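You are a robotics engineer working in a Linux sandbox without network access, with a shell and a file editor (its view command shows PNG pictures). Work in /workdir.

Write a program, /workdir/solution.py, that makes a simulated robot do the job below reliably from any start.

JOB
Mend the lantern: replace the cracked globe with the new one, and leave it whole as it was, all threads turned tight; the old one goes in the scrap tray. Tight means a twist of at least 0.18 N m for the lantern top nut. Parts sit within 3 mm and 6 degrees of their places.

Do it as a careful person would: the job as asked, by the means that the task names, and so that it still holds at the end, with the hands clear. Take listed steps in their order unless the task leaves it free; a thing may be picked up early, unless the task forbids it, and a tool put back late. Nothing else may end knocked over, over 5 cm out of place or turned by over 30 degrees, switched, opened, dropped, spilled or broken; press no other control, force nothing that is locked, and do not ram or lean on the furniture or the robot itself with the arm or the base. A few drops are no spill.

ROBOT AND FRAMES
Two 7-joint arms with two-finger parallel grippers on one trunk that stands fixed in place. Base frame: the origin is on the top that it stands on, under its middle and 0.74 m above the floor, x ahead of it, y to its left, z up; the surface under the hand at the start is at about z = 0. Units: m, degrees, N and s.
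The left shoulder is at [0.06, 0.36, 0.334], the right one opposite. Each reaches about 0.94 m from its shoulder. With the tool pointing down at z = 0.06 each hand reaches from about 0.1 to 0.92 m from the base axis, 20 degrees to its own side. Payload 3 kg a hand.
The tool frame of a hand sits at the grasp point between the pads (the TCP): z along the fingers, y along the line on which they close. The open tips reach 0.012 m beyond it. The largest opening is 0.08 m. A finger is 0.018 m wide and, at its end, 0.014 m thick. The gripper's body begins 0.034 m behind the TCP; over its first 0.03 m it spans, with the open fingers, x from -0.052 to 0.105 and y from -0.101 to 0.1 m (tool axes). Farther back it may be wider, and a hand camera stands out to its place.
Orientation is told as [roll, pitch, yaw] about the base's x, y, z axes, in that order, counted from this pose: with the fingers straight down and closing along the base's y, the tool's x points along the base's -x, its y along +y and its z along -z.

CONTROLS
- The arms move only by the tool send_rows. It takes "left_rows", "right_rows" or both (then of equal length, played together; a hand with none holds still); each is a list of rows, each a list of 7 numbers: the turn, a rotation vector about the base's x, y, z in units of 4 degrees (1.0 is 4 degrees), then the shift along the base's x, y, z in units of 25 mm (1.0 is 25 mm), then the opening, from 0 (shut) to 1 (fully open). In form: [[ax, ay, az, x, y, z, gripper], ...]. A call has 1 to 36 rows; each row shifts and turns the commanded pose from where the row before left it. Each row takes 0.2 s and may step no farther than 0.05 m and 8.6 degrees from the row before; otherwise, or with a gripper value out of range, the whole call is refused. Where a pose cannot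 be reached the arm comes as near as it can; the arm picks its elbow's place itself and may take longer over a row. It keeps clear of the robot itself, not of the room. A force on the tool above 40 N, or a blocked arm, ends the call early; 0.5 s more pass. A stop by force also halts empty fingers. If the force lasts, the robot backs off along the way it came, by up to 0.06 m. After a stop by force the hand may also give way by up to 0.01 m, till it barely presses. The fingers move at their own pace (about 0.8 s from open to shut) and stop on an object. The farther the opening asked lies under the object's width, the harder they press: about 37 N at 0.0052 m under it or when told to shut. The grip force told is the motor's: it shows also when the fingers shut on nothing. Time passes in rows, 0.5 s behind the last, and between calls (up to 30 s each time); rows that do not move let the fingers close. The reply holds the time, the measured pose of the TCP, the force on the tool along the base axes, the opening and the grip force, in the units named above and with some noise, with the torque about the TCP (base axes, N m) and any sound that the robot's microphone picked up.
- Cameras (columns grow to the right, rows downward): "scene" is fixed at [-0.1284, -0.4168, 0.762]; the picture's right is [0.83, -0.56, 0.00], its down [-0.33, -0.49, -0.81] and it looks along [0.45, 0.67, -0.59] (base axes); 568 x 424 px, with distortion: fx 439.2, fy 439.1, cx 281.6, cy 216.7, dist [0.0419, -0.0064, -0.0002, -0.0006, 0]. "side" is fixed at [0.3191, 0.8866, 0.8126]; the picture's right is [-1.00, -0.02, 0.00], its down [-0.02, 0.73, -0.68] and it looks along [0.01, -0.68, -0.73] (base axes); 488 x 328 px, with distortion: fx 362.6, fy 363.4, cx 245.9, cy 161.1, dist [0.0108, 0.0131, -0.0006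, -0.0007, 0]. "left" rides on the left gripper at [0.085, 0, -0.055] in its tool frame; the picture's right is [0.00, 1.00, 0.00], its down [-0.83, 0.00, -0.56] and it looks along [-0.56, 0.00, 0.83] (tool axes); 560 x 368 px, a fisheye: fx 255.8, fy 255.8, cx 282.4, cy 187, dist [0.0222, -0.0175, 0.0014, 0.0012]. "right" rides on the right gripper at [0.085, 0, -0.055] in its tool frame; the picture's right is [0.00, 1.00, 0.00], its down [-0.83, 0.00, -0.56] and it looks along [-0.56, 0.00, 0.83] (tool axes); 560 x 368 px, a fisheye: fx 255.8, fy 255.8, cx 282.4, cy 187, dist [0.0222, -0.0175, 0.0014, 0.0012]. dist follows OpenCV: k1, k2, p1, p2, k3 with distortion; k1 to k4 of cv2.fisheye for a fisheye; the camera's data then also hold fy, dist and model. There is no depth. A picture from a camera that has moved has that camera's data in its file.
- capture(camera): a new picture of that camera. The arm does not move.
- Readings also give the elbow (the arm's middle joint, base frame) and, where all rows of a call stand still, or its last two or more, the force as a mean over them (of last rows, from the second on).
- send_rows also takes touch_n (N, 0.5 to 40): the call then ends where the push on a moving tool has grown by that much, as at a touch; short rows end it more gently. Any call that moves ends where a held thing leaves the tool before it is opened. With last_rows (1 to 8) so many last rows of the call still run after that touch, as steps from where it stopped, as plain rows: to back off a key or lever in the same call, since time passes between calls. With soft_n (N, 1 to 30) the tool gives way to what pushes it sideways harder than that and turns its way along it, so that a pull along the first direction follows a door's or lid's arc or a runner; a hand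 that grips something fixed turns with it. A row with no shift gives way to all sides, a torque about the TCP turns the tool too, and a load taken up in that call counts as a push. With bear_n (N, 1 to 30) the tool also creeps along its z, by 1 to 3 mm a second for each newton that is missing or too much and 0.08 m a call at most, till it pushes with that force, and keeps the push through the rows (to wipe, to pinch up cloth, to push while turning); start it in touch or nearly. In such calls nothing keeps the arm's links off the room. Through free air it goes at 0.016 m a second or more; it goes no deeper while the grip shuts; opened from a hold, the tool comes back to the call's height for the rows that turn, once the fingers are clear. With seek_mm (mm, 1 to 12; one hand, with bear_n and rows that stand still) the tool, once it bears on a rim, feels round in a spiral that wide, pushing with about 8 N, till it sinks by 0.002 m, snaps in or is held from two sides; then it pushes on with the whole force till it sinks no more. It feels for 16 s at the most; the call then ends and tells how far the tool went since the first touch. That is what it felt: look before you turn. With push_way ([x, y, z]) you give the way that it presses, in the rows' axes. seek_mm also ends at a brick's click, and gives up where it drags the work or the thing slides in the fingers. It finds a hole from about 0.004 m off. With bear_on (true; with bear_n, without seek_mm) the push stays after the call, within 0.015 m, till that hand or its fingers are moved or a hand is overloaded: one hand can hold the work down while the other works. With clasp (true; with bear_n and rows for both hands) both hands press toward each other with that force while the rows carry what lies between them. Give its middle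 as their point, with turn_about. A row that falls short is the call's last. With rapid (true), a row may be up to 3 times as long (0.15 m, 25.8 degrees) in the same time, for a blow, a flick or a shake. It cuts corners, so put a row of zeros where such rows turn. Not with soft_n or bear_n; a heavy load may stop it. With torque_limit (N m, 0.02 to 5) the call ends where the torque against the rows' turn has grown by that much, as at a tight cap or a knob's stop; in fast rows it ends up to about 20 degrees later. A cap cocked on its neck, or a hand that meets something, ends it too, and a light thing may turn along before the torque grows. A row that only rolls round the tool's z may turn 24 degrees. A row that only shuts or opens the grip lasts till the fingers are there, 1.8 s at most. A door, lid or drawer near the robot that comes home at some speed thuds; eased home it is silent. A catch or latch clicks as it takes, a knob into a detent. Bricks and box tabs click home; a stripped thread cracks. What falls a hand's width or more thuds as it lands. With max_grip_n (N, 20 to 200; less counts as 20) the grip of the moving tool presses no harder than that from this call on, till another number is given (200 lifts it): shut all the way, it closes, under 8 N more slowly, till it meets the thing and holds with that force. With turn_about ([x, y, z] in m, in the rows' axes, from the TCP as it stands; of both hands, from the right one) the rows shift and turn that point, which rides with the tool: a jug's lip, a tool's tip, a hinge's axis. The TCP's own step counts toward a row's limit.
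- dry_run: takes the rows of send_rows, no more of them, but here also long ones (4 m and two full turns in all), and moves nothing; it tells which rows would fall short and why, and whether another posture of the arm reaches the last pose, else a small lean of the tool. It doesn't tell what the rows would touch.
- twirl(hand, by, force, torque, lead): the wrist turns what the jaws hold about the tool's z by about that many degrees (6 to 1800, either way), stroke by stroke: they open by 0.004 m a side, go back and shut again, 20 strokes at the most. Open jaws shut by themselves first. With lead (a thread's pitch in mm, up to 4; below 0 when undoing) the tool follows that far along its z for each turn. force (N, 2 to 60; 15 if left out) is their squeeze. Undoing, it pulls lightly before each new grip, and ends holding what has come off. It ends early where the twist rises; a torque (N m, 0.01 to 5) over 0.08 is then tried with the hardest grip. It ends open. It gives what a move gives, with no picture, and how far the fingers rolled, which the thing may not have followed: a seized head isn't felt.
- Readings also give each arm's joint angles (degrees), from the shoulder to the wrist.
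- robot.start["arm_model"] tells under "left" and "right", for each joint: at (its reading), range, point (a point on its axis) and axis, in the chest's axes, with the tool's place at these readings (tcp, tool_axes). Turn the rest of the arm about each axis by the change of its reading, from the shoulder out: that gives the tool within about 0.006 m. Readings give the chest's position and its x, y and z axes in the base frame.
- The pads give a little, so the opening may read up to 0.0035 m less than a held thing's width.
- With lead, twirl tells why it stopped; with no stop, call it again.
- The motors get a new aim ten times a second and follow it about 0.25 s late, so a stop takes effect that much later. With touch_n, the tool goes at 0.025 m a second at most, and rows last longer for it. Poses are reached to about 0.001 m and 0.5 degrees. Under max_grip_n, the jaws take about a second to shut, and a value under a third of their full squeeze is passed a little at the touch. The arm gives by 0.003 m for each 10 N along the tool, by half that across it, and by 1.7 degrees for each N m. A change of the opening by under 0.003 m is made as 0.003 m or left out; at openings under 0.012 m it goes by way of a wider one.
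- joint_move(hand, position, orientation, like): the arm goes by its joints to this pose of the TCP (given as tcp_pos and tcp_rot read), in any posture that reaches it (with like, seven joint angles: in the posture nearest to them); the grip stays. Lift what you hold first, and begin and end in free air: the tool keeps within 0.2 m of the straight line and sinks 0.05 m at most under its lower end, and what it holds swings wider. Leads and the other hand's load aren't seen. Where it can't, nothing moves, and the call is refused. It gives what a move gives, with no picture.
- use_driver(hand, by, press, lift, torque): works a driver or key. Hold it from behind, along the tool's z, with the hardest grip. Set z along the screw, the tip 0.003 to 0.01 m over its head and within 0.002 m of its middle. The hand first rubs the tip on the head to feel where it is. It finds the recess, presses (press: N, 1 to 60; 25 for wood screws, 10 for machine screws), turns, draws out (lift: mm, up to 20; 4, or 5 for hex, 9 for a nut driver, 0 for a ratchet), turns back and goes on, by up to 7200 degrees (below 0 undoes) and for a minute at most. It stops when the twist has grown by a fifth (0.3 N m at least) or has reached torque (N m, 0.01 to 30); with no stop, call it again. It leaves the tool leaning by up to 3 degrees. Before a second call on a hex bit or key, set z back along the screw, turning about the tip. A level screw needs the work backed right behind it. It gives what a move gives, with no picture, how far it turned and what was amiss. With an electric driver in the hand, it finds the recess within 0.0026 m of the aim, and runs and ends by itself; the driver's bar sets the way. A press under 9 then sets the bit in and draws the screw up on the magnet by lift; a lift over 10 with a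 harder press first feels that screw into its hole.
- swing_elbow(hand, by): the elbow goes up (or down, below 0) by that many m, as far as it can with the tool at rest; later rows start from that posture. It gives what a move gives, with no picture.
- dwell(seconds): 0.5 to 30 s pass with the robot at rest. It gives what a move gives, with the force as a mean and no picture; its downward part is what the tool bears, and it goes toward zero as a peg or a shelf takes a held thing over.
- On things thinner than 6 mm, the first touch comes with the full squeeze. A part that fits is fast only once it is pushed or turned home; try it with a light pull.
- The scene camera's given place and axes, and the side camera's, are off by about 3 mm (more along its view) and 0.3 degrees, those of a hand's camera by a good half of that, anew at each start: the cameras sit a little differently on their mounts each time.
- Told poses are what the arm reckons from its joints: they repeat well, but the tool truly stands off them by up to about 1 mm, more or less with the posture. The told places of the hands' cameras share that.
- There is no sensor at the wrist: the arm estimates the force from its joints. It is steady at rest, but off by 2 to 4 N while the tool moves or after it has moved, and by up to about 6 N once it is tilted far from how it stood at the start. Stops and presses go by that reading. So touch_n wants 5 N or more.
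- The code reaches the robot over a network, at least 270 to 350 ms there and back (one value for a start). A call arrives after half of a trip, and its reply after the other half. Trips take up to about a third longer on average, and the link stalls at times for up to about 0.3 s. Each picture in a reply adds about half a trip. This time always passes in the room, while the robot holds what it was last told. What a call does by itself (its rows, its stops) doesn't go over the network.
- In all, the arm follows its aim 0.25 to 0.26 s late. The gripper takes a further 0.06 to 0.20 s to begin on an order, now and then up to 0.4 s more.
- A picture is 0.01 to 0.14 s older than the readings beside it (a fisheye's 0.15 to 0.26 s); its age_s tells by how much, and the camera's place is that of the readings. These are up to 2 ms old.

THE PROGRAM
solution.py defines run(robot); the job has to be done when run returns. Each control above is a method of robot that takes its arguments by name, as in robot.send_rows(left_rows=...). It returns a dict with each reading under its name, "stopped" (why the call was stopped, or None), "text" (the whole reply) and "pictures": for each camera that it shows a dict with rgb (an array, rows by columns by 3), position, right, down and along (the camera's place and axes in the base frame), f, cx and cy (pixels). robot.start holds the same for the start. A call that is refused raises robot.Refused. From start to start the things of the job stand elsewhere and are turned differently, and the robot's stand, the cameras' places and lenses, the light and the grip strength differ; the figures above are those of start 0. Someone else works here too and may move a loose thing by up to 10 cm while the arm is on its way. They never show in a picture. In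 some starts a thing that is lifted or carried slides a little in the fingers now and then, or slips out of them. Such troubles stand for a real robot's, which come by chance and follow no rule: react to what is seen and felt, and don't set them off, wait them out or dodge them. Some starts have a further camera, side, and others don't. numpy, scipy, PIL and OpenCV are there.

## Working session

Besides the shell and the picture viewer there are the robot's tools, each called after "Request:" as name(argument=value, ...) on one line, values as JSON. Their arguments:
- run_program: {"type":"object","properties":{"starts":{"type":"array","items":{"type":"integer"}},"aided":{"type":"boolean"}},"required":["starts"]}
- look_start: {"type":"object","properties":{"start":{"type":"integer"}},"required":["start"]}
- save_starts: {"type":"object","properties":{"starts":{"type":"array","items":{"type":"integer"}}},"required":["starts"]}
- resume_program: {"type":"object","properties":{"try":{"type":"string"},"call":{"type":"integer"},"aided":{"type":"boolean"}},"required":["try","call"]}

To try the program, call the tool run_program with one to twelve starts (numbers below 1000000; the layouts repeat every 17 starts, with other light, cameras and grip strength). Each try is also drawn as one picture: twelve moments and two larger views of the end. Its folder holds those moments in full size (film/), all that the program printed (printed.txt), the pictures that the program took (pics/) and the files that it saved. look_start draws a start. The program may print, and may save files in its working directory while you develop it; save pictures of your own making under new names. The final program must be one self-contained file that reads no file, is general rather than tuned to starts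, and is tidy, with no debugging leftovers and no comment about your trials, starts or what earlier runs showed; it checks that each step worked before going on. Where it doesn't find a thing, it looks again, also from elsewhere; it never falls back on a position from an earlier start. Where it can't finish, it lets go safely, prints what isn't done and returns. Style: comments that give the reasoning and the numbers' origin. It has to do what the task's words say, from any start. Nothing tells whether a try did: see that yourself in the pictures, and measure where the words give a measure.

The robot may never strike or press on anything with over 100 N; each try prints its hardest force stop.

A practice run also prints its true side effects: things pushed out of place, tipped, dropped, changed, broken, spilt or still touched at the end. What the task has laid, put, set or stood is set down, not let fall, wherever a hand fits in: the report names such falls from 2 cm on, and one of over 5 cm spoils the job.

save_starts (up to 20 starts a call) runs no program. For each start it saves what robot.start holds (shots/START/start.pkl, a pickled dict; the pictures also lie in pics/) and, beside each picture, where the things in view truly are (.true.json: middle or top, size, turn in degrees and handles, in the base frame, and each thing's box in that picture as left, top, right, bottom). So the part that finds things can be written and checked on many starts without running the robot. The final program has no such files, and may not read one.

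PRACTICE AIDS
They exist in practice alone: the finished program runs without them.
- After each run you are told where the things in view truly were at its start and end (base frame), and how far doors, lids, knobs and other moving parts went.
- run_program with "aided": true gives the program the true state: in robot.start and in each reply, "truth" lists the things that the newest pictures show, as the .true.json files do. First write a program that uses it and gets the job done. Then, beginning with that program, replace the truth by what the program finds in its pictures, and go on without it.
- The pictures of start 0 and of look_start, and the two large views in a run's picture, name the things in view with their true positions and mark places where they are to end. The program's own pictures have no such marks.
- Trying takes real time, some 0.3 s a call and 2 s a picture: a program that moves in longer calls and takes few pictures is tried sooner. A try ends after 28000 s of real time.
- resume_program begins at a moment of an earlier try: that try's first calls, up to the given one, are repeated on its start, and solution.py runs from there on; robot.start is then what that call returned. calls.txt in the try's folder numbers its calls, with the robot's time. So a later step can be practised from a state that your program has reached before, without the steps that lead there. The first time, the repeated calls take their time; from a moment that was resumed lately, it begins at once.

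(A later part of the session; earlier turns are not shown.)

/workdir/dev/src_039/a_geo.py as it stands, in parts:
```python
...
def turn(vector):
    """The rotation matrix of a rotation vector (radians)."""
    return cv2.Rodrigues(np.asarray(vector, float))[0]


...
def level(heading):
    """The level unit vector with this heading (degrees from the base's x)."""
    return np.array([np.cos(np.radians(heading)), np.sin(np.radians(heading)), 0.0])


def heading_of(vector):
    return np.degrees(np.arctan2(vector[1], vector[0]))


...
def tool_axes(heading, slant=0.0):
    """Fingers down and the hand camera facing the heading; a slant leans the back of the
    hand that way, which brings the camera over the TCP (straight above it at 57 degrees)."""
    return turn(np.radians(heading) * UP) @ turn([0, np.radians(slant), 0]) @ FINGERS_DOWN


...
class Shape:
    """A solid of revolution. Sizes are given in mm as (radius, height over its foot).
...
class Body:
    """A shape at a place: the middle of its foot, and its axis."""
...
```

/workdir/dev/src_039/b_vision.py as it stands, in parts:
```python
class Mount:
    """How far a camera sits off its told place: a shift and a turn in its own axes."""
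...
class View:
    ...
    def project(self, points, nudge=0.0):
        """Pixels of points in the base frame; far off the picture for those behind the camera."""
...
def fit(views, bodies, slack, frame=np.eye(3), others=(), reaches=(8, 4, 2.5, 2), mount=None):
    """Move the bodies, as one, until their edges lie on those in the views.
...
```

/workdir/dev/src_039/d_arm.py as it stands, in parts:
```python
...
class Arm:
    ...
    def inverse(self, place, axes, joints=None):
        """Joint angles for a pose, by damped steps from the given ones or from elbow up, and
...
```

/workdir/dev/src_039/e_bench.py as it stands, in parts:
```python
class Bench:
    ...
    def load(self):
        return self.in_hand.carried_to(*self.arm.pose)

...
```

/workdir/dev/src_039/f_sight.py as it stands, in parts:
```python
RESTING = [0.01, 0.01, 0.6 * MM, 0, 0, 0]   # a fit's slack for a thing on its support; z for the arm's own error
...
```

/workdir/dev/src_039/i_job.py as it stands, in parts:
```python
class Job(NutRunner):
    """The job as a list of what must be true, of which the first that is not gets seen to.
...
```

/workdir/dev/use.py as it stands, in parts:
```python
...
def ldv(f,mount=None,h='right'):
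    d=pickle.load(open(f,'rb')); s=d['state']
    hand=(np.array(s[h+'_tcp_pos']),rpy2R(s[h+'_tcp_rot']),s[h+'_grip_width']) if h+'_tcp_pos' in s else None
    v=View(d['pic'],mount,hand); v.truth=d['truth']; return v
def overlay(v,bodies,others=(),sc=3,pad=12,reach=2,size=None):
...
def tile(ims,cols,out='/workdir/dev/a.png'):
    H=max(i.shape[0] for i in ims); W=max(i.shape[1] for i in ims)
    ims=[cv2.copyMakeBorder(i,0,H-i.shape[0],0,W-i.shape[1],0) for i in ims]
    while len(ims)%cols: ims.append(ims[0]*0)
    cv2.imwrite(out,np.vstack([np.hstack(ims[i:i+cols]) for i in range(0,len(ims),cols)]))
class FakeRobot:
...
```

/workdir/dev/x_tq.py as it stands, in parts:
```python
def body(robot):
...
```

View /workdir/runs/039_start1001/film.png

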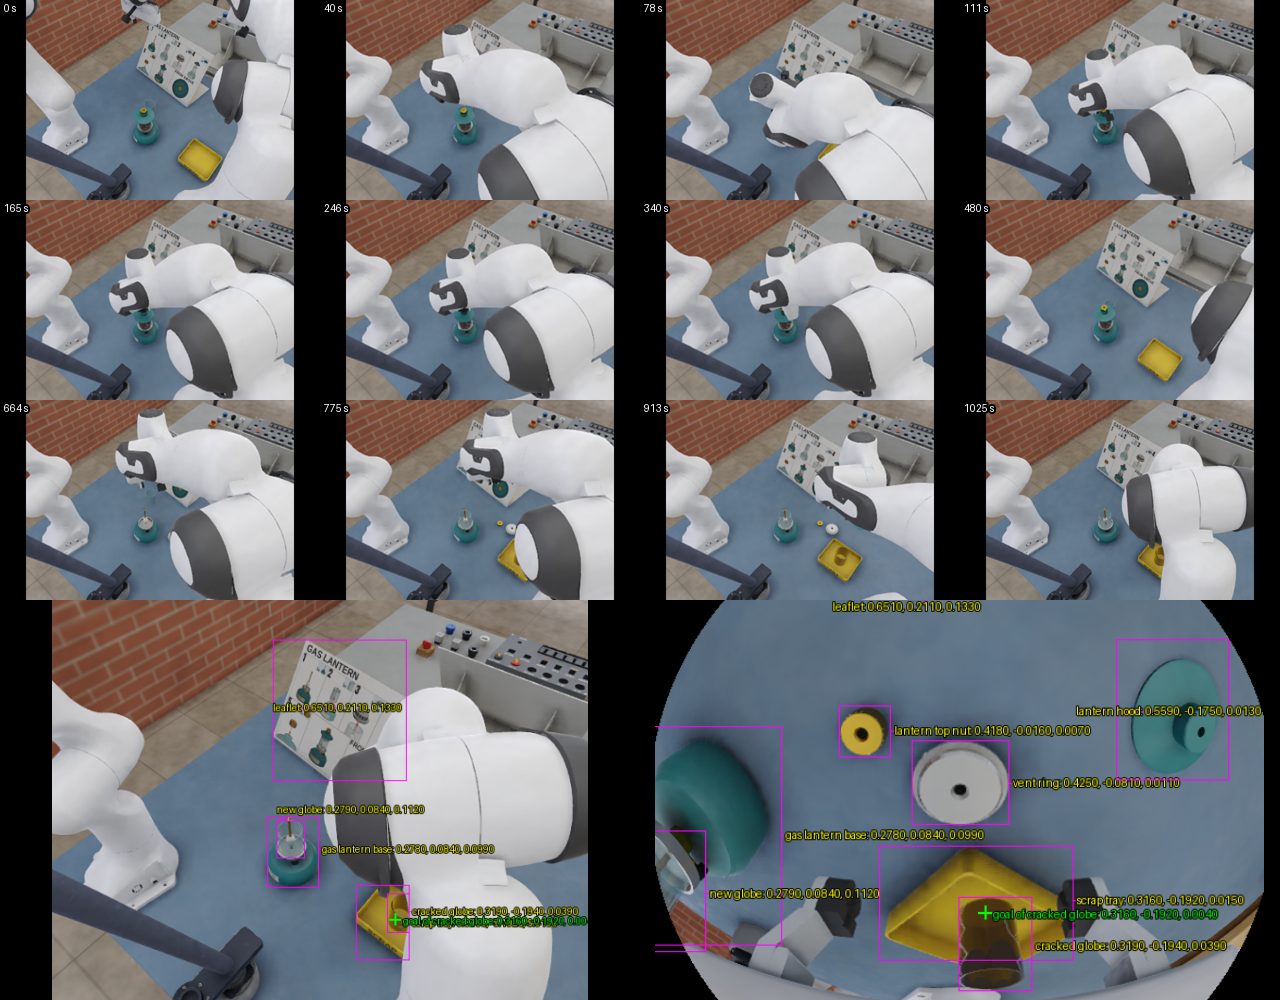

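```bash
cd /workdir; cat > dev/t55.py <<'E'
exec(open('/workdir/dev/use.py').read())
F=pickle.load(open('/workdir/runs/034_start220/fits.pkl','rb')); mt=Mount(); mt.error=[f for f in F if f['views'] and f['views'][0]==441][0]['mount']
V=[ldv(f'/workdir/runs/034_start220/v{k:04d}.pkl',mt) for k in (441,445,449,453,459)]
out=[(22,0),(22,12),(29,12),(29,15),(24.5,15),(24.5,21)]
for rims in ([(29,15),(24.5,21)],[(29,15),(24.5,21),(3.4,15)],[(29,15),(24.5,21),(23,21)],[(29,15),(25,21)],[(29,15),(24,21)],[(29,15),(24.5,21),(22.5,21)]):
    S=Shape(out,rims=rims,bore=22)
    f=fit(V[:4],[Body(S,[0.535,-0.157,0])],[0.01,0.01,0.0006,0,0,0],reaches=(12,8,4,2.5,2)); g=fit(V[4:],[f.body],RESTING)
    print(rims,'%.2f'%f.share,f.count,f.body.foot*1e3,'close %.2f'%g.share,g.count,g.body.foot*1e3)
S=Shape(out,rims=[(29,15),(24.5,21),(3.4,15)],bore=22); f=fit(V,[Body(S,[0.535,-0.157,0])],RESTING)
tile([overlay(v,[f.body],size=380) for v in V[::2]]+[cv2.resize(cv2.getRectSubPix(V[4].rgb[:,:,::-1].astype(np.uint8),(150,150),tuple(map(float,V[4].project(f.body.middle)))),(380,380),interpolation=cv2.INTER_CUBIC)],4)
j=Job(FakeRobot(pickle.load(open('/workdir/shots/0/start.pkl','rb'))))
for g,t in((j.arm,j.other),(j.other,j.arm)):
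    o=heading_of(g.shoulder-t.shoulder)
    for M in ([0.4,0,0.42],[0.45,0,0.42],[0.5,0,0.42],[0.55,0,0.42]):
        M=np.array(M); q,r=g.inverse(M,tool_axes(o,90)); s='%s %s give %s %d'%(g.side,M,np.degrees(q).round(),r)
        for roll in (1,-1):
            ax=turn(roll*np.pi/2*level(o))@tool_axes(o+180,90); q,r=t.inverse(M-0.1*level(o),ax); q2,r2=t.inverse(M,ax,q); s+=' | take%+d %s %d %d'%(roll,np.degrees(q).round(),r,r2)
        print(s)
E
python3 dev/t55.py
```

```text
[(29, 15), (24.5, 21)] 0.86 289 [ 534.43 -157.28   -1.51] close 0.66 170 [ 533.99 -157.94   -0.24]
[(29, 15), (24.5, 21), (3.4, 15)] 0.82 337 [ 534.42 -157.35   -1.2 ] close 0.64 182 [ 534.05 -157.88   -0.12]
[(29, 15), (24.5, 21), (23, 21)] 0.74 413 [ 534.46 -157.37   -1.54] close 0.57 253 [ 534.29 -157.96    0.01]
[(29, 15), (25, 21)] 0.80 292 [ 534.45 -157.08   -1.39] close 0.73 172 [ 534.49 -157.47   -0.06]
[(29, 15), (24, 21)] 0.85 286 [ 534.47 -157.41   -1.81] close 0.93 168 [ 533.92 -157.62    0.31]
[(29, 15), (24.5, 21), (22.5, 21)] 0.68 410 [ 534.44 -157.29   -1.47] close 0.50 250 [ 534.02 -158.     -0.3 ]
left [0.4  0.   0.42] give [   5.  -21.   21.  149.  108.   78. -209.] -1 | take+1 [ 24. -28. -12. 156.  95.  76. 119.] -1 -1 | take-1 [ 38. -31. -24. 156.  92.  69. -40.] 17 24
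left [0.45 0.   0.42] give [ 38. -13. -12. 142. 105.  68.  47.] 31 | take+1 [ 20. -18. -10. 148.  95.  80. 119.] -1 -1 | take-1 [ 29. -19. -18. 148.  93.  77. -41.] 25 31
left [0.5  0.   0.42] give [ 28.  -5.  -6. 134. 104.  72.  49.] 39 | take+1 [ 17. -10.  -8. 139.  95.  82. 119.] -1 -1 | take-1 [ 20. -10. -11. 139.  94.  82. -40.] 34 39
left [0.55 0.   0.42] give [ 20.   2.   0. 126. 103.  74.  50.] 48 | take+1 [ 13.  -2.  -6. 130.  94.  84. 119.] -1 -1 | take-1 [ 12.  -2.  -5. 130.  94.  84. -39.] 43 48
right [0.4  0.   0.42] give [   5.  -21.   21.  149.  108.   78. -209.] -1 | take+1 [  49.   -7.  -55.  169.  -74.  -33. -209.] -1 -1 | take-1 [  25.  -28.  -12.  156.   94.   76. -209.] -1 -1
right [0.45 0.   0.42] give [ 38. -13. -12. 142. 105.  68.  47.] 31 | take+1 [  48.    1.  -57.  161.  -74.  -33. -209.] -1 -1 | take-1 [  18.  -18.   -8.  148.   95.   80. -209.] -1 -1
right [0.5  0.   0.42] give [ 28.  -5.  -6. 134. 104.  72.  49.] 39 | take+1 [  36.    7.  -48.  151.  -75.  -33. -209.] -1 -1 | take-1 [  13.  -10.   -4.  139.   95.   83. -209.] -1 -1
right [0.55 0.   0.42] give [ 20.   2.   0. 126. 103.  74.  50.] 48 | take+1 [  21.   14.  -34.  139.  -76.  -33. -209.] -1 -1 | take-1 [   8.   -2.   -1.  130.   94.   84. -209.] -1 -1
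```

View /workdir/dev/a.png

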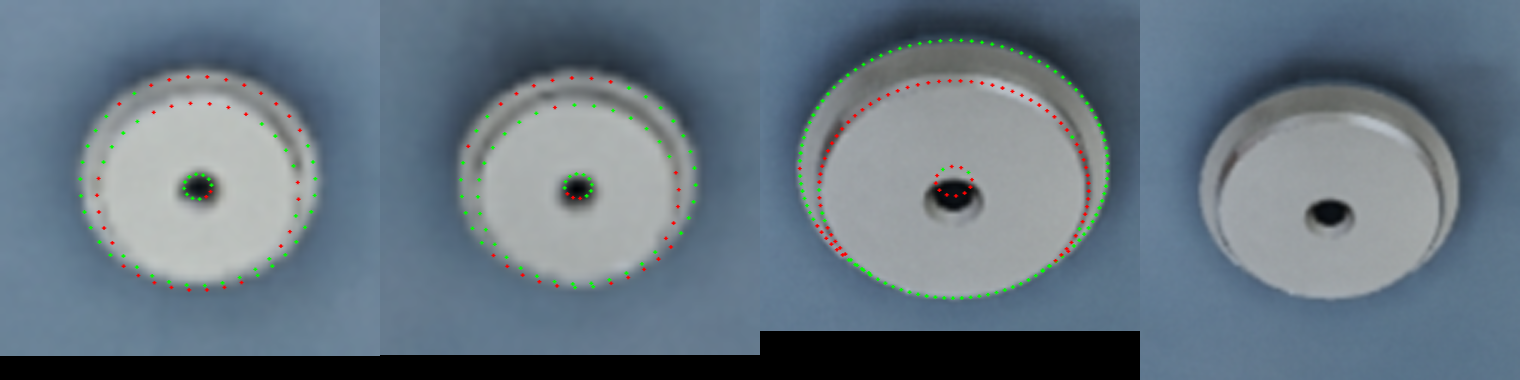

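```bash
cd /workdir && cmp solution.py dev/final_039.py && echo same && wc -l solution.py && python3 dev/lint.py; ls; ls src dev | head -120
```

```text
same
1752 solution.py
__pycache__
dev
pics
runs
shots
solution.py
src
start0
dev:
a.png
armmodel.py
b.png
build.sh
c.png
cam.py
data.py
e1.py
e10.py
e11.py
e12.py
e13.py
e14.py
e15.py
e16.py
e2.py
e3.py
e4.py
e5.py
e6.py
e7.py
e8.py
e8x.py
e9.py
f_job_old.py
final_039.py
full.py
kin.py
lib0.py
lint.py
lying.pkl
m1.png
m2.png
mkres.py
mont.py
moves.py
nutlog.py
proxy.py
sh.sh
short.py
src_020
src_026
src_028
src_031
src_034
src_037
src_039
src_old
st.py
steps.py
strokes.pkl
t1.py
t10.py
t11.py
t12.py
t13.py
t14.py
t15.py
t16.py
t17.py
t18.py
t19.py
t2.py
t20.py
t21.py
t22.py
t23.py
t24.py
t25.py
t26.py
t27.py
t28.py
t29.py
t3.py
t30.py
t31.py
t32.py
t33.py
t34.py
t4.py
t40.py
t41.py
t42.py
t43.py
t44.py
t45.py
t46.py
t47.py
t48.py
t49.py
t5.py
t50.py
t51.py
t52.py
t53.py
t54.py
t55.py
t6.py
t7.py
t8.py
t9.py
trace.py
use.py
x_prop.py
x_state.py
x_tq.py
x_turn.py

src:
a_geo.py
b_vision.py
c_search.py
d_arm.py
e_bench.py
f_sight.py
g_hands.py
h_nut.py
i_job.py
```

```bash
cd /workdir && sed -n 1,620p solution.py
```

```text
"""Mend the gas lantern: undo the top nut, lift off the hood, the vent ring and the cracked globe,
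stand that in the scrap tray, build the lantern up again round the new globe and tighten the nut.

One arm does the work while the other keeps out of its way. The parts are solids of revolution:
each is found by its colour and then placed to a fraction of a millimetre by fitting its outline
to the hand camera's pictures. Lengths are in metres and angles in degrees, unless noted.
"""
import cv2
import numpy as np
from scipy import ndimage
from scipy.spatial.transform import Rotation

MM = 0.001
UP = np.array([0.0, 0.0, 1.0])
FINGERS_DOWN = np.diag([-1.0, 1.0, -1.0])   # the tool's axes at roll = pitch = yaw = 0


def turn(vector):
    """The rotation matrix of a rotation vector (radians)."""
    return cv2.Rodrigues(np.asarray(vector, float))[0]


def turn_between(start, end):
    """The rotation vector (radians, base axes) that takes one set of axes to another."""
    return Rotation.from_matrix(end @ start.T).as_rotvec()


def unit(vector):
    return vector / max(np.linalg.norm(vector), 1e-12)


def level(heading):
    """The level unit vector with this heading (degrees from the base's x)."""
    return np.array([np.cos(np.radians(heading)), np.sin(np.radians(heading)), 0.0])


def heading_of(vector):
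    return np.degrees(np.arctan2(vector[1], vector[0]))


def degrees_between(a, b):
    return np.degrees(np.arccos(np.clip(unit(a) @ unit(b), -1, 1)))


def tool_axes(heading, slant=0.0):
    """Fingers down and the hand camera facing the heading; a slant leans the back of the
    hand that way, which brings the camera over the TCP (straight above it at 57 degrees)."""
    return turn(np.radians(heading) * UP) @ turn([0, np.radians(slant), 0]) @ FINGERS_DOWN


def axes_along(axis):
    """Any right-handed axes whose z is the given one."""
    x = unit(np.cross([0.0, 1.0, 0.0] if abs(axis[1]) < 0.9 else UP, axis))
    return np.column_stack([x, np.cross(axis, x), axis])


class Shape:
    """A solid of revolution. Sizes are given in mm as (radius, height over its foot).

    outline: its outer profile, bottom to top.  rims: circles that show as sharp edges.
    walls: (radius, from, to) of cylinders whose outline shows.  lines: circles that show
    as a thin pale line (the end of a glass tube).  bore: the radius of a hollow middle.
    """

    def __init__(self, outline, rims=(), walls=(), lines=(), bore=0.0, clear=False):
        self.r, self.z = np.array(outline, float).T * MM
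        self.z = self.z + 1e-7 * np.arange(len(self.z))   # np.interp wants rising heights
        self.rims, self.walls, self.lines = (np.array(x, float) * MM for x in (rims, walls, lines))
        self.bore, self.clear = bore * MM, clear
        self.radius, self.height = self.r.max(), self.z[-1]

    def radius_at(self, z):
        return np.interp(z, self.z, self.r, left=-1.0, right=-1.0)


class Body:
    """A shape at a place: the middle of its foot, and its axis."""

    def __init__(self, shape, foot, axis=UP):
        self.shape, self.foot, self.axis = shape, np.array(foot, float), unit(np.array(axis, float))

    def at(self, height):
        return self.foot + height * self.axis

    @property
    def middle(self):
        return self.at(self.shape.height / 2)

    @property
    def lean(self):
        return degrees_between(self.axis, UP)

    @property
    def lying(self):
        return self.lean > 45

    @property
    def propped(self):
        """Whether it rests with one side on something else."""
        return 4 < self.lean <= 45

    @property
    def sole(self):
        """The middle of what it rests on, standing or lying."""
        return self.middle - self.shape.radius * UP if self.lying else self.foot

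    def shifted(self, shift):
        return Body(self.shape, self.foot + shift, self.axis)

    def seen_from(self, origin, axes):
        return Body(self.shape, axes.T @ (self.foot - origin), axes.T @ self.axis)

    def carried_to(self, origin, axes):
        return Body(self.shape, origin + axes @ self.foot, axes @ self.axis)

    def cylindrical(self, points):
        offset = points - self.foot
        z = offset @ self.axis
        return np.sqrt(np.maximum((offset * offset).sum(-1) - z * z, 0)), z

    def gap(self, points):
        """The distance from these points to the body's outer hull; 0 inside it."""
        r, z = self.cylindrical(points)
        heights = np.union1d(self.shape.z, np.arange(0, self.shape.height, 3 * MM))
        beside = np.maximum(r[..., None] - self.shape.radius_at(heights), 0)
        return np.hypot(beside, z[..., None] - heights).min(-1)

    def hull(self):
        """Points round the body's outer profile."""
        a = np.linspace(0, 2 * np.pi, 10, False)
        rings = [np.column_stack([r * np.cos(a), r * np.sin(a), 0 * a + z]) for r, z in zip(self.shape.r, self.shape.z)]
        return self.foot + np.concatenate(rings) @ axes_along(self.axis).T


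# The parts' sizes, measured in close pictures taken with the hand camera from many sides.
NUT = Shape([(12.85, 0), (12.85, 12.6), (12, 13)], walls=[(13, 1, 12)],
            rims=[(12.85, 0.1), (13, 12.6), (4.4, 13)])
HOOD = Shape([(43.9, 0), (43.9, 2.1), (15.9, 11), (15.9, 24.4), (15, 25)], walls=[(16, 13, 24)],
             rims=[(43.9, 2.1), (15.9, 11), (16.1, 24.4), (3.45, 25.1)])
RING = Shape([(24.5, 0), (24.5, 6), (29, 6), (29, 9), (22, 9), (22, 21)], walls=[(22, 10, 20)],
             rims=[(29, 9.2), (22, 21.2), (3.4, 21.2)])
NEW_GLOBE = Shape([(28, 0), (28, 70)], lines=[(26.9, 70.2)], bore=25.5, clear=True)
OLD_GLOBE = Shape([(28, 0), (28, 70)], rims=[(28, 70), (25.7, 70)], walls=[(28, 8, 68)], bore=25.5)
LYING_GLOBE = Shape([(28, 0), (28, 70)], rims=[(28, 0), (28, 70)], walls=[(28, 4, 66)], bore=25.5)   # either one
SOLID_GLOBE = Shape([(30, 0), (30, 70)])   # for what a globe hides, with a margin
BASE = Shape([(60.5, 0), (60.5, 34.4), (50.5, 47.5), (13, 56), (13, 73), (34.3, 73), (34.3, 83), (3, 83), (3, 197)],
             rims=[(60.6, 34.4), (50.5, 47.6), (34.4, 83.2), (31.1, 83)], walls=[(3, 150, 195)])
TRAY = Shape([(100, 0), (100, 30)], clear=True)   # the circle round it; it hides nothing
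ROD_TOP = BASE.height
TRAY_FLOOR = 4 * MM
THREAD_LENGTH = 6 * MM   # how far over its seat the nut rests before its thread has taken


class Part:
    """A part of the lantern: its shape, the height of its foot in the whole lantern, and how it
    is held: the TCP's height over its foot and its width there (all mm), the hand's slant
    (degrees) and the most that the fingers may squeeze (N; 200 is no limit)."""

    def __init__(self, shape, seat, grip, width, slant=0.0, force=200):
        self.shape, self.seat, self.grip, self.width = shape, seat * MM, grip * MM, width * MM
        self.slant, self.force = slant, force


# The fingertips, 12 mm beyond the TCP, stay some 2 mm over whatever lies under them. The ring is
# held a little higher, or the rod would meet the palm. The rod stands 50 mm out of a globe, so
# a globe is held at a slant that lets the rod pass the palm, and, being glass, gently.
PARTS = {
    "nut": Part(NUT, 187, 13.7, 25),
    "hood": Part(HOOD, 162, 25.2, 32),
    "ring": Part(RING, 141, 24.5, 44),
    "old globe": Part(OLD_GLOBE, 77, 58, 56, slant=45, force=20),
    "new globe": Part(NEW_GLOBE, 77, 58, 56, slant=45, force=20),
}
MENDED = ["new globe", "ring", "hood", "nut"]   # bottom to top, as the leaflet lists them


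def resting(name, place, heading=None):
    """A part on the level support at this place: upright, or a globe on its side along a heading."""
    if heading is None:
        return Body(PARTS[name].shape, place)
    axis = level(heading)
    return Body(LYING_GLOBE, place + LYING_GLOBE.radius * UP - LYING_GLOBE.height / 2 * axis, axis)


class Mount:
    """How far a camera sits off its told place: a shift and a turn in its own axes."""

    def __init__(self):
        self.error = np.zeros(6)
        self.known = False


class View:
    """A picture with its camera; for a hand camera also the hand's (place, axes, opening)."""

    def __init__(self, picture, mount=None, hand=None):
        self.rgb = np.asarray(picture["rgb"], np.float32)
        self.told_place = np.array(picture["position"], float)
        told = np.column_stack([picture[k] for k in ("right", "down", "along")])
        self.told_axes = Rotation.from_matrix(told).as_matrix()
        self.focal = np.array([picture["f"], picture.get("fy", picture["f"])], float)
        self.centre = np.array([picture["cx"], picture["cy"]], float)
        self.dist = np.r_[np.array(picture.get("dist", ()), float), np.zeros(5)]
        self.fisheye = picture.get("model") == "fisheye"
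        self.mount, self.hand = mount or Mount(), hand
        self.colours = self.slopes = None

    def pose(self, nudge=0.0):
        error = self.mount.error + nudge
        return self.told_place + self.told_axes @ error[:3], self.told_axes @ turn(error[3:])

    def project(self, points, nudge=0.0):
        """Pixels of points in the base frame; far off the picture for those behind the camera."""
        place, axes = self.pose(nudge)
        x, y, z = np.moveaxis((points - place) @ axes, -1, 0)
        k = self.dist
        if self.fisheye:
            r = np.maximum(np.hypot(x, y), 1e-9)
            angle = np.minimum(np.arctan2(r, z), 1.5)
            a = angle * angle
            scale = angle * (1 + a * (k[0] + a * (k[1] + a * (k[2] + a * k[3])))) / r
            u, v = x * scale, y * scale
        else:
            z = np.maximum(z, 0.5 * np.hypot(x, y) + 1e-6)
            x, y = x / z, y / z
            a = x * x + y * y
            scale = 1 + a * (k[0] + a * (k[1] + a * k[4]))
            u = x * scale + 2 * k[2] * x * y + k[3] * (a + 2 * x * x)
            v = y * scale + k[2] * (a + 2 * y * y) + 2 * k[3] * x * y
        return np.stack([u, v], -1) * self.focal + self.centre

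    def shows(self, pixels, border=3):
        """Which pixels lie in the picture (a fisheye's is black beyond 62 degrees)."""
        rows, columns = self.rgb.shape[:2]
        u, v = pixels[..., 0], pixels[..., 1]
        inside = (u > border) & (u < columns - 1 - border) & (v > border) & (v < rows - 1 - border)
        if self.fisheye:
            inside &= np.linalg.norm(pixels - self.centre, axis=-1) < 0.5 * columns - 8 - border
        return inside

    def behind_hand(self, points):
        """Which points the hand itself hides or holds between its pads."""
        if self.hand is None:
            return np.zeros(points.shape[:-1], bool)
        tcp, axes, opening = self.hand
        eye = (self.pose()[0] - tcp) @ axes
        way = (points - tcp) @ axes - eye
        way = np.where(np.abs(way) < 1e-9, 1e-9, way)
        half = opening / 2
        boxes = [((-24 * MM, -0.11, -0.1), (24 * MM, 0.11, -32 * MM))]
        for side in (-1, 1):   # pad and shank of each finger, 1.5 mm too large all round
            boxes.append(((-10.5 * MM, side * (half - 1.5 * MM), -7 * MM),
                          (10.5 * MM, side * (half + 17 * MM), 13.5 * MM)))
            boxes.append(((-12 * MM, side * (half + 6 * MM), -34 * MM),
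                          (12 * MM, side * (half + 30 * MM), -2 * MM)))
        hidden = np.zeros(points.shape[:-1], bool)
        for corners in boxes:
            a, b = ((np.array(corner) - eye) / way for corner in corners)
            enter, leave = np.minimum(a, b).max(-1), np.maximum(a, b).min(-1)
            hidden |= (enter < leave) & (enter < 1) & (leave > 0)
        return hidden

    def visible(self, points, bodies=()):
        """Which points are in the picture and hidden neither by the hand nor by these bodies."""
        seen = self.shows(self.project(points)) & ~self.behind_hand(points)
        way = self.pose()[0] - points
        steps = (0.7 + 150 * np.linspace(0, 1, 60) ** 2) * MM
        sight = points[:, None] + steps[:, None] * way[:, None]
        for body in bodies:
            if not body.shape.clear:
                r, z = body.cylindrical(sight)
                seen &= ~((r < body.shape.radius_at(z) - 0.15 * MM) & (r > body.shape.bore)).any(1)
        return seen


def sample(image, pixels, how=cv2.INTER_LINEAR):
    """The image's values at an array of pixels."""
    flat = pixels.reshape(-1, 2).astype(np.float32)
    count = len(flat)
    flat = np.concatenate([flat, np.zeros((1000 - count % 1000, 2), np.float32)]).reshape(-1, 1000, 2)
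    values = cv2.remap(image, flat, None, how, borderMode=cv2.BORDER_REPLICATE)
    return values.reshape((-1,) + image.shape[2:])[:count].reshape(pixels.shape[:-1] + image.shape[2:])


def outline_points(view, body, bodies=(), spacing=3.0):
    """Points on the body's visible edges, about `spacing` pixels apart: their places, the
    edges' directions, and for pale lines their width in pixels (0 for plain edges)."""
    shape, axes = body.shape, axes_along(body.axis)
    eye = (view.pose()[0] - body.foot) @ axes
    per_metre = view.focal[0] / np.linalg.norm(eye - [0, 0, shape.height / 2])
    points, ways, widths = [], [], []
    circles = [(r, z, 0.0) for r, z in shape.rims] + [(r, z, 2.4 * MM * per_metre) for r, z in shape.lines]
    for r, z, width in circles:
        a = np.linspace(0, 2 * np.pi, int(np.clip(2 * np.pi * r * per_metre / spacing, 12, 120)), False)
        points.append(np.column_stack([r * np.cos(a), r * np.sin(a), np.full_like(a, z)]))
        ways.append(np.column_stack([-np.sin(a), np.cos(a), 0 * a]))
        widths.append(np.full_like(a, width))
    aside = np.hypot(eye[0], eye[1])
    for r, low, high in shape.walls:
        if aside > 1.5 * r:
            length = (high - low) * per_metre * aside / np.linalg.norm(eye - [0, 0, high])
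            z = np.linspace(low, high, int(np.clip(length / spacing, 2, 40)))
            for a in np.arctan2(eye[1], eye[0]) + np.arccos(r / aside) * np.array([-1, 1]):
                points.append(np.column_stack([0 * z + r * np.cos(a), 0 * z + r * np.sin(a), z]))
                ways.append(np.tile(UP, (len(z), 1)))
                widths.append(0 * z)
    points = body.foot + np.concatenate(points) @ axes.T
    seen = view.visible(points, [body, *bodies])
    return points[seen], (np.concatenate(ways) @ axes.T)[seen], np.concatenate(widths)[seen]


def in_picture(view, points, ways):
    """The pixels of points on an edge, and the edge's directions in the picture."""
    pixels = view.project(points)
    along = view.project(points + 0.1 * MM * ways) - pixels
    return pixels, along / np.maximum(np.linalg.norm(along, axis=1, keepdims=True), 1e-9)


def find_edges(view, points, ways, widths, reach):
    """Search across each expected edge, `reach` pixels to either side.

    Gives the pixels found, the directions searched in, and the contrast there (grey levels).
    """
    pixels, along = in_picture(view, points, ways)
    across = along[:, ::-1] * [-1, 1]
    step = 0.5
< truncated lines 328-329 >
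...ts[:, None] * across[:, None]
    profile = sum(sample(view.rgb, line + s * along[:, None], cv2.INTER_CUBIC) for s in (-1, 0, 1)) / 3
    # Both filters are scaled so that a sharp step or line gives about its own contrast.
    response = 4 * np.linalg.norm(ndimage.gaussian_filter1d(profile, 0.7 / step, 1, order=1), axis=2)
    for width in np.unique(widths[widths > 0]):
        sigma = max(0.9, 0.45 * width) / step
        ridge = -ndimage.gaussian_filter1d(profile[widths == width] @ [0.5, 0.4, 0.1], sigma, 1, order=2)
        response[widths == width] = 3 * sigma ** 2 * np.maximum(ridge, 0)
    peaks = np.zeros_like(response)
    inner = response[:, 1:-1]
    peaks[:, 1:-1] = inner * ((inner >= response[:, :-2]) & (inner > response[:, 2:]))
    # A near edge is preferred to a stronger one farther off.
    worth = np.sqrt(peaks) * np.exp(-(offsets / reach) ** 2) * (np.abs(offsets) <= reach)
    best = np.clip(worth.argmax(1), 1, len(offsets) - 2)
    index = np.arange(len(points))
    before, top, after = (response[index, best + i] for i in (-1, 0, 1))
    between = np.clip(0.5 * (before - after) / np.minimum(before - 2 * top + after, -1e-6), -0.5, 0.5)
    found = pixels + (offsets[best] + step * between)[:, None] * across
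    return found, across, top * (worth[index, best] > 0)


class Fit:
    """What a fit gave: the bodies, the share of their visible edges found in place, how many
    edge points there were, and the pose's standard deviations."""

    def __init__(self, bodies, share, count, spread):
        self.bodies, self.body = bodies, bodies[0]
        self.share, self.count, self.spread = share, count, spread

    @property
    def weight(self):
        """The evidence for it: among clutter a wrong fit finds some 40 % of its edges by chance."""
        return (self.share - 0.4) * np.sqrt(self.count) * (self.count > 30)

    def sure(self, share=0.55):
        return self.share > share and self.count > 30


def fit(views, bodies, slack, frame=np.eye(3), others=(), reaches=(8, 4, 2.5, 2), mount=None):
    """Move the bodies, as one, until their edges lie on those in the views.

    slack: how far they may shift along (m) and turn about (radians) the frame's axes, as
    standard deviations. With a mount given, the camera's error is solved for as well.
    """
    # The task gives the mount's error as about 1.6 mm (more along the view) and 0.17 degrees.
    camera_slack = [2 * MM, 2 * MM, 3 * MM, 0.004, 0.004, 0.004] if mount else [0] * 6
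    slack = np.r_[slack, camera_slack].astype(float)
    free = np.flatnonzero(slack > 0)
    pivot = bodies[0].middle
    total = np.r_[np.zeros(6), mount.error if mount else np.zeros(6)]

    def moved(points, change):
        return pivot + frame @ change[:3] + (points - pivot) @ turn(frame @ change[3:6]).T

    for reach in reaches:
        edges = []
        for view in views:
            parts = [outline_points(view, body, [*bodies, *others]) for body in bodies]
            points, ways, widths = (np.concatenate(x) for x in zip(*parts))
            if len(points):
                edges.append((view, points, *find_edges(view, points, ways, widths, reach)))
        if not edges:
            return Fit(bodies, 0.0, 0, slack)

        def misses(change):
            return np.concatenate([((view.project(moved(points, change), change[6:]) - found) * across).sum(1)
                                   for view, points, found, across, _ in edges])

        contrast = np.concatenate([edge[4] for edge in edges])
        trust = np.clip((contrast - 3) / 9, 0, 1)   # grain alone gives some 3 grey levels
        change = np.zeros(12)
        miss = misses(change)
        slopes = np.column_stack([(misses(1e-5 * np.eye(12)[i]) - miss) / 1e-5 for i in free])
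        for scale in reach * np.array([0.8, 0.5, 0.35, 0.25, 0.25]):
            # Neighbouring points err alike, so each counts as good to 0.7 px only.
            weight = trust / (1 + ((miss + slopes @ change[free]) / scale) ** 2) ** 2 / 0.7 ** 2
            normal = slopes.T @ (weight[:, None] * slopes) + np.diag(slack[free] ** -2.0)
            change[free] = -np.linalg.solve(normal, slopes.T @ (weight * miss) + total[free] / slack[free] ** 2)
        miss = miss + slopes @ change[free]
        bodies = [Body(b.shape, moved(b.foot, change), turn(frame @ change[3:6]) @ b.axis) for b in bodies]
        pivot = bodies[0].middle
        total += change
        if mount:
            mount.error = total[6:].copy()
    spread = np.zeros(12)
    spread[free] = np.sqrt(np.diag(np.linalg.inv(normal)))
    return Fit(bodies, np.mean((np.abs(miss) < 0.8) & (contrast > 6)), len(miss), spread)


def best_fit(views, bodies, slack, shifts, **options):
    """An edge can settle on its neighbour's, so the fit is begun from several places, until
    one finds 70 % of the edges (a right fit finds 60 to 95 %, a wrong one under 40 %)."""
    best = None
    for shift in shifts:
        found = fit(views, [body.shifted(shift) for body in bodies], slack, **options)
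        if best is None or found.share > best.share:
            best = found
        if best.share > 0.7:
            break
    return best


def scan(views, body, others=()):
    """Slide a body over the table, up to 36 mm each way, to where most of its outline lies on edges
    that run the right way. Gives that share and the body there, as a start for a fit."""
    steps = np.arange(-12, 13) * 3 * MM
    shifts = np.stack(np.meshgrid(steps, steps, [0.0]), -1).reshape(-1, 3)
    votes = [np.zeros((len(shifts), 20))]   # so that a handful of points cannot win
    for view in views:
        if view.slopes is None:
            u, v = (ndimage.gaussian_filter(view.rgb, (0.8, 0.8, 0), order=o) for o in ((0, 1, 0), (1, 0, 0)))
            view.slopes = cv2.GaussianBlur(np.dstack([(u * u - v * v).sum(2), (2 * u * v).sum(2)]), (0, 0), 1.0)
        points, ways, _ = outline_points(view, body, others, spacing=5.0)
        if len(points):
            x, y = in_picture(view, points, ways)[1].T
            slopes = sample(view.slopes, view.project(points + shifts[:, None]))
            across = slopes[..., 0] * (y * y - x * x) - slopes[..., 1] * 2 * x * y
            votes.append(np.sqrt(np.clip(across / 16, 0, 1)))   # full marks at 4 grey levels per pixel
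    shares = np.hstack(votes).mean(1)
    return shares.max(), body.shifted(shifts[shares.argmax()])


def ramp(value, start, end):
    """0 at start, 1 at end, linear between."""
    return np.clip((value - start) / (end - start), 0, 1).astype(np.float32)


def colours(view):
    """Maps (0 to 1) of what each pixel looks like.

    Colours are taken as log(red/green) and log(blue/green) against the blue table in the same
    picture, which cancels shade, exposure and colour cast. The table scatters by about 0.03;
    teal lies near (-0.4, -0.15), yellow near (0.35, -1), grey near (0.2, -0.15), the sooty
    globe near (0.4, -0.35) and glass seen through both walls near (0.07, -0.1).
    """
    if view.colours is None:
        logs = np.log(cv2.GaussianBlur(view.rgb, (0, 0), 1.0) + 4)
        red, blue, bright = logs[..., 0] - logs[..., 1], logs[..., 2] - logs[..., 1], logs[..., 1]
        top = np.stack(np.meshgrid(np.arange(0.1, 0.8, 0.01), np.arange(-0.5, 0.5, 0.01), [0.0]), -1)
        pixels = view.project(top.reshape(-1, 3))
        u, v = pixels[view.shows(pixels)].astype(int).T
        usual = np.column_stack([red[v, u], blue[v, u], bright[v, u]])
        usual = usual[(usual[:, 1] - usual[:, 0] > 0.15) & (usual[:, 0] > -0.45) & (usual[:, 1] > 0.02)]
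        table = np.median(usual, 0) if len(usual) > 30 else (-0.2, 0.15, 4.8)
        red, blue, bright = red - table[0], blue - table[1], bright - table[2]
        # A pale line: bright against both sides, in whichever direction it runs.
        grey = np.log(view.rgb @ np.float32([0.5, 0.4, 0.1]) + 4)
        xx, yy, xy = (ndimage.gaussian_filter(grey, 1.2, order=o) for o in ((0, 2), (2, 0), (1, 1)))
        ridge = np.hypot((xx - yy) / 2, xy) - (xx + yy) / 2
        bluish = ramp(red, 0.14, 0.10) * ramp(red, -0.16, -0.12) * ramp(bright, -0.9, -0.6)
        view.colours = {
            "table": bluish * ramp(np.abs(blue - 0.025), 0.10, 0.07) * ramp(red, 0.09, 0.06),
            "teal": ramp(red, -0.08, -0.16) * ramp(blue, -0.02, -0.07),
            "yellow": ramp(blue, -0.4, -0.55) * ramp(red, 0.05, 0.15) * ramp(red + 0.5 * blue, 0.25, 0.1),
            "grey": ramp(red, 0.08, 0.13) * ramp(red, 0.38, 0.3) * ramp(blue, -0.36, -0.28),
            "soot": ramp(red, 0.1, 0.2) * ramp(blue, -0.08, -0.15) * ramp(bright, 0.1, -0.15),
            "glass": bluish * ramp(blue, -0.03, -0.06) * ramp(bright, -0.1, 0.05),
            "line": ramp(ridge, 0.004, 0.016) * cv2.erode(bluish, np.ones((3, 3))),
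        }
    return view.colours


class Plan:
    """A square grid on the table, for looking at pictures as if from straight above."""

    def __init__(self, centre=(0.4, 0.0), half=0.65, cell=2.5 * MM):
        steps = np.arange(-half, half + cell / 2, cell)
        self.cell = cell
        self.xy = np.stack(np.meshgrid(centre[0] + steps, centre[1] + steps, indexing="ij"), -1)

    def points(self, height):
        return np.concatenate([self.xy, np.full_like(self.xy[..., :1], height)], -1)

    def lay_out(self, view, cue, height):
        """The cue as it lies on the level plane at this height, and where that plane shows."""
        pixels = view.project(self.points(height))
        shown = view.shows(pixels)
        return sample(colours(view)[cue], pixels) * shown, shown.astype(np.float32)

    def ring_mean(self, image, inner, outer):
        """For each cell, the image's mean between two radii round it."""
        steps = np.arange(-int(outer / self.cell) - 1, int(outer / self.cell) + 2) * self.cell
        radius = np.hypot(*np.meshgrid(steps, steps))
        kernel = ramp(radius, outer + self.cell / 2, outer - self.cell / 2)
        if inner > 0:
            kernel *= ramp(radius, inner - self.cell / 2, inner + self.cell / 2)
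        return cv2.filter2D(image, -1, kernel / kernel.sum(), borderType=cv2.BORDER_CONSTANT)

    def score(self, views, pattern):
        """How well each cell matches a pattern of (cue, height, inner, outer radius, weight).

        The better half of the views that show a cell count, so a thing may be hidden in some.
        """
        scores = []
        for view in views:
            total, laid = 0.0, {}
            for cue, height, inner, outer, weight in pattern:
                if (cue, height) not in laid:
                    laid[cue, height] = self.lay_out(view, cue, height)
                total = total + weight * self.ring_mean(laid[cue, height][0], inner, outer)
            shown = np.min([shown for _, shown in laid.values()], 0)
            scores.append(np.where(shown > 0, total, -9.0))
        scores = -np.sort(-np.array(scores), 0)
        counted = np.maximum(((scores > -9).sum(0) + 1) // 2, 1)
        return np.take_along_axis(np.cumsum(scores, 0), counted[None] - 1, 0)[0] / counted

    def peaks(self, score, least, most=4):
        """The best places as (score, point on the table), at least 25 mm apart."""
        score, found = score.copy(), []
        while len(found) < most and score.max() > least:
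            cell = np.unravel_index(score.argmax(), score.shape)
            found.append((score[cell], np.r_[self.xy[cell], 0.0]))
            score[np.linalg.norm(self.xy - self.xy[cell], axis=-1) < 25 * MM] = -9
        return found


def find_tray(views):
    """The middle of the scrap tray (yellow, 150 x 130 mm, its rim 30 mm high), or None. At the
    rim's height every view shows it whole, with some outer wall added on the near side; what
    most views agree on is the rim's rectangle."""
    plan = Plan()
    laid = [plan.lay_out(view, "yellow", 0.03) for view in views]
    agreed = sum(image for image, _ in laid) > 0.55 * np.maximum(sum(shown for _, shown in laid), 1)
    labels, count = ndimage.label(ndimage.binary_fill_holes(ndimage.binary_opening(agreed, iterations=2)))
    best, least = None, 0.05
    for label in range(1, count + 1):
        (x, y), sides, _ = cv2.minAreaRect(plan.xy[labels == label].astype(np.float32))
        misfit = abs(max(sides) - 0.15) + abs(min(sides) - 0.13)
        if misfit < least:
            best, least = np.array([x, y, 0.0]), misfit
    return best


class Room:
    """Where the space over the table is free, by carving: whatever a camera sees the bare
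    table through is empty, and the rest, up to TALLEST, counts as solid."""

    CELL = 0.0125
    TALLEST = 0.28   # the leaflet, the tallest thing on the table, is 0.265 m high

    def __init__(self):
        self.corner = np.array([-0.2, -0.75, 2 * MM])
        shape = (96, 121, 32)
        self.points = self.corner + self.CELL * np.stack(np.indices(shape), -1)
        self.solid = self.points[..., 2] < self.TALLEST
        self.gaps = None

    def carve(self, view):
        table = cv2.erode(colours(view)["table"], np.ones((3, 3)))
        points = self.points[self.solid]
        pixels = view.project(points)
        empty = view.shows(pixels) & (sample(table, pixels) > 0.8)
        empty[empty] = ~view.behind_hand(points[empty])
        self.solid[self.solid] = ~empty
        self.gaps = None

    def forget(self, middle, radius):
        """Clear the column over a thing that is kept track of by itself."""
        self.solid[np.linalg.norm(self.points[..., :2] - middle[:2], axis=-1) < radius] = False
        self.gaps = None

    def gap(self, points):
        """The distance from these points to anything solid."""
        if self.gaps is None:
            # Things stand on the table and overhang their foot by 45 degrees and 50 mm at
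            # most (a plant's leaves); what floats beyond is only space that no picture covered.
            standing = self.solid & ndimage.binary_dilation(self.solid[..., 0], iterations=4)[..., None]
            for layer in range(1, standing.shape[2]):
                standing[..., layer] &= ndimage.binary_dilation(standing[..., layer - 1], np.ones((3, 3)))
            self.gaps = (ndimage.distance_transform_edt(~standing) - 0.5) * self.CELL
        cells = np.moveaxis((points - self.corner) / self.CELL, -1, 0)
        above = np.maximum(points[..., 2] - self.points[0, 0, -1, 2], 0)
        return ndimage.map_coordinates(self.gaps, cells, order=1, mode="nearest") + above


class Unfinished(Exception):
    """A step did not work."""


class NoWay(Unfinished):
    """This arm cannot get there, or cannot see it; the other one may."""


class Hopeless(Exception):
    """Trying again would not help."""


def hand_spheres(opening):
    """The hand and flange as spheres (x, y, z, radius in the tool's frame): the task's
    figures, filled in from pictures of one hand taken with the other. All but the fingers'
    are some 5 mm too large, because spheres leave a box's corners bare."""
    half = opening / 2 / MM
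```

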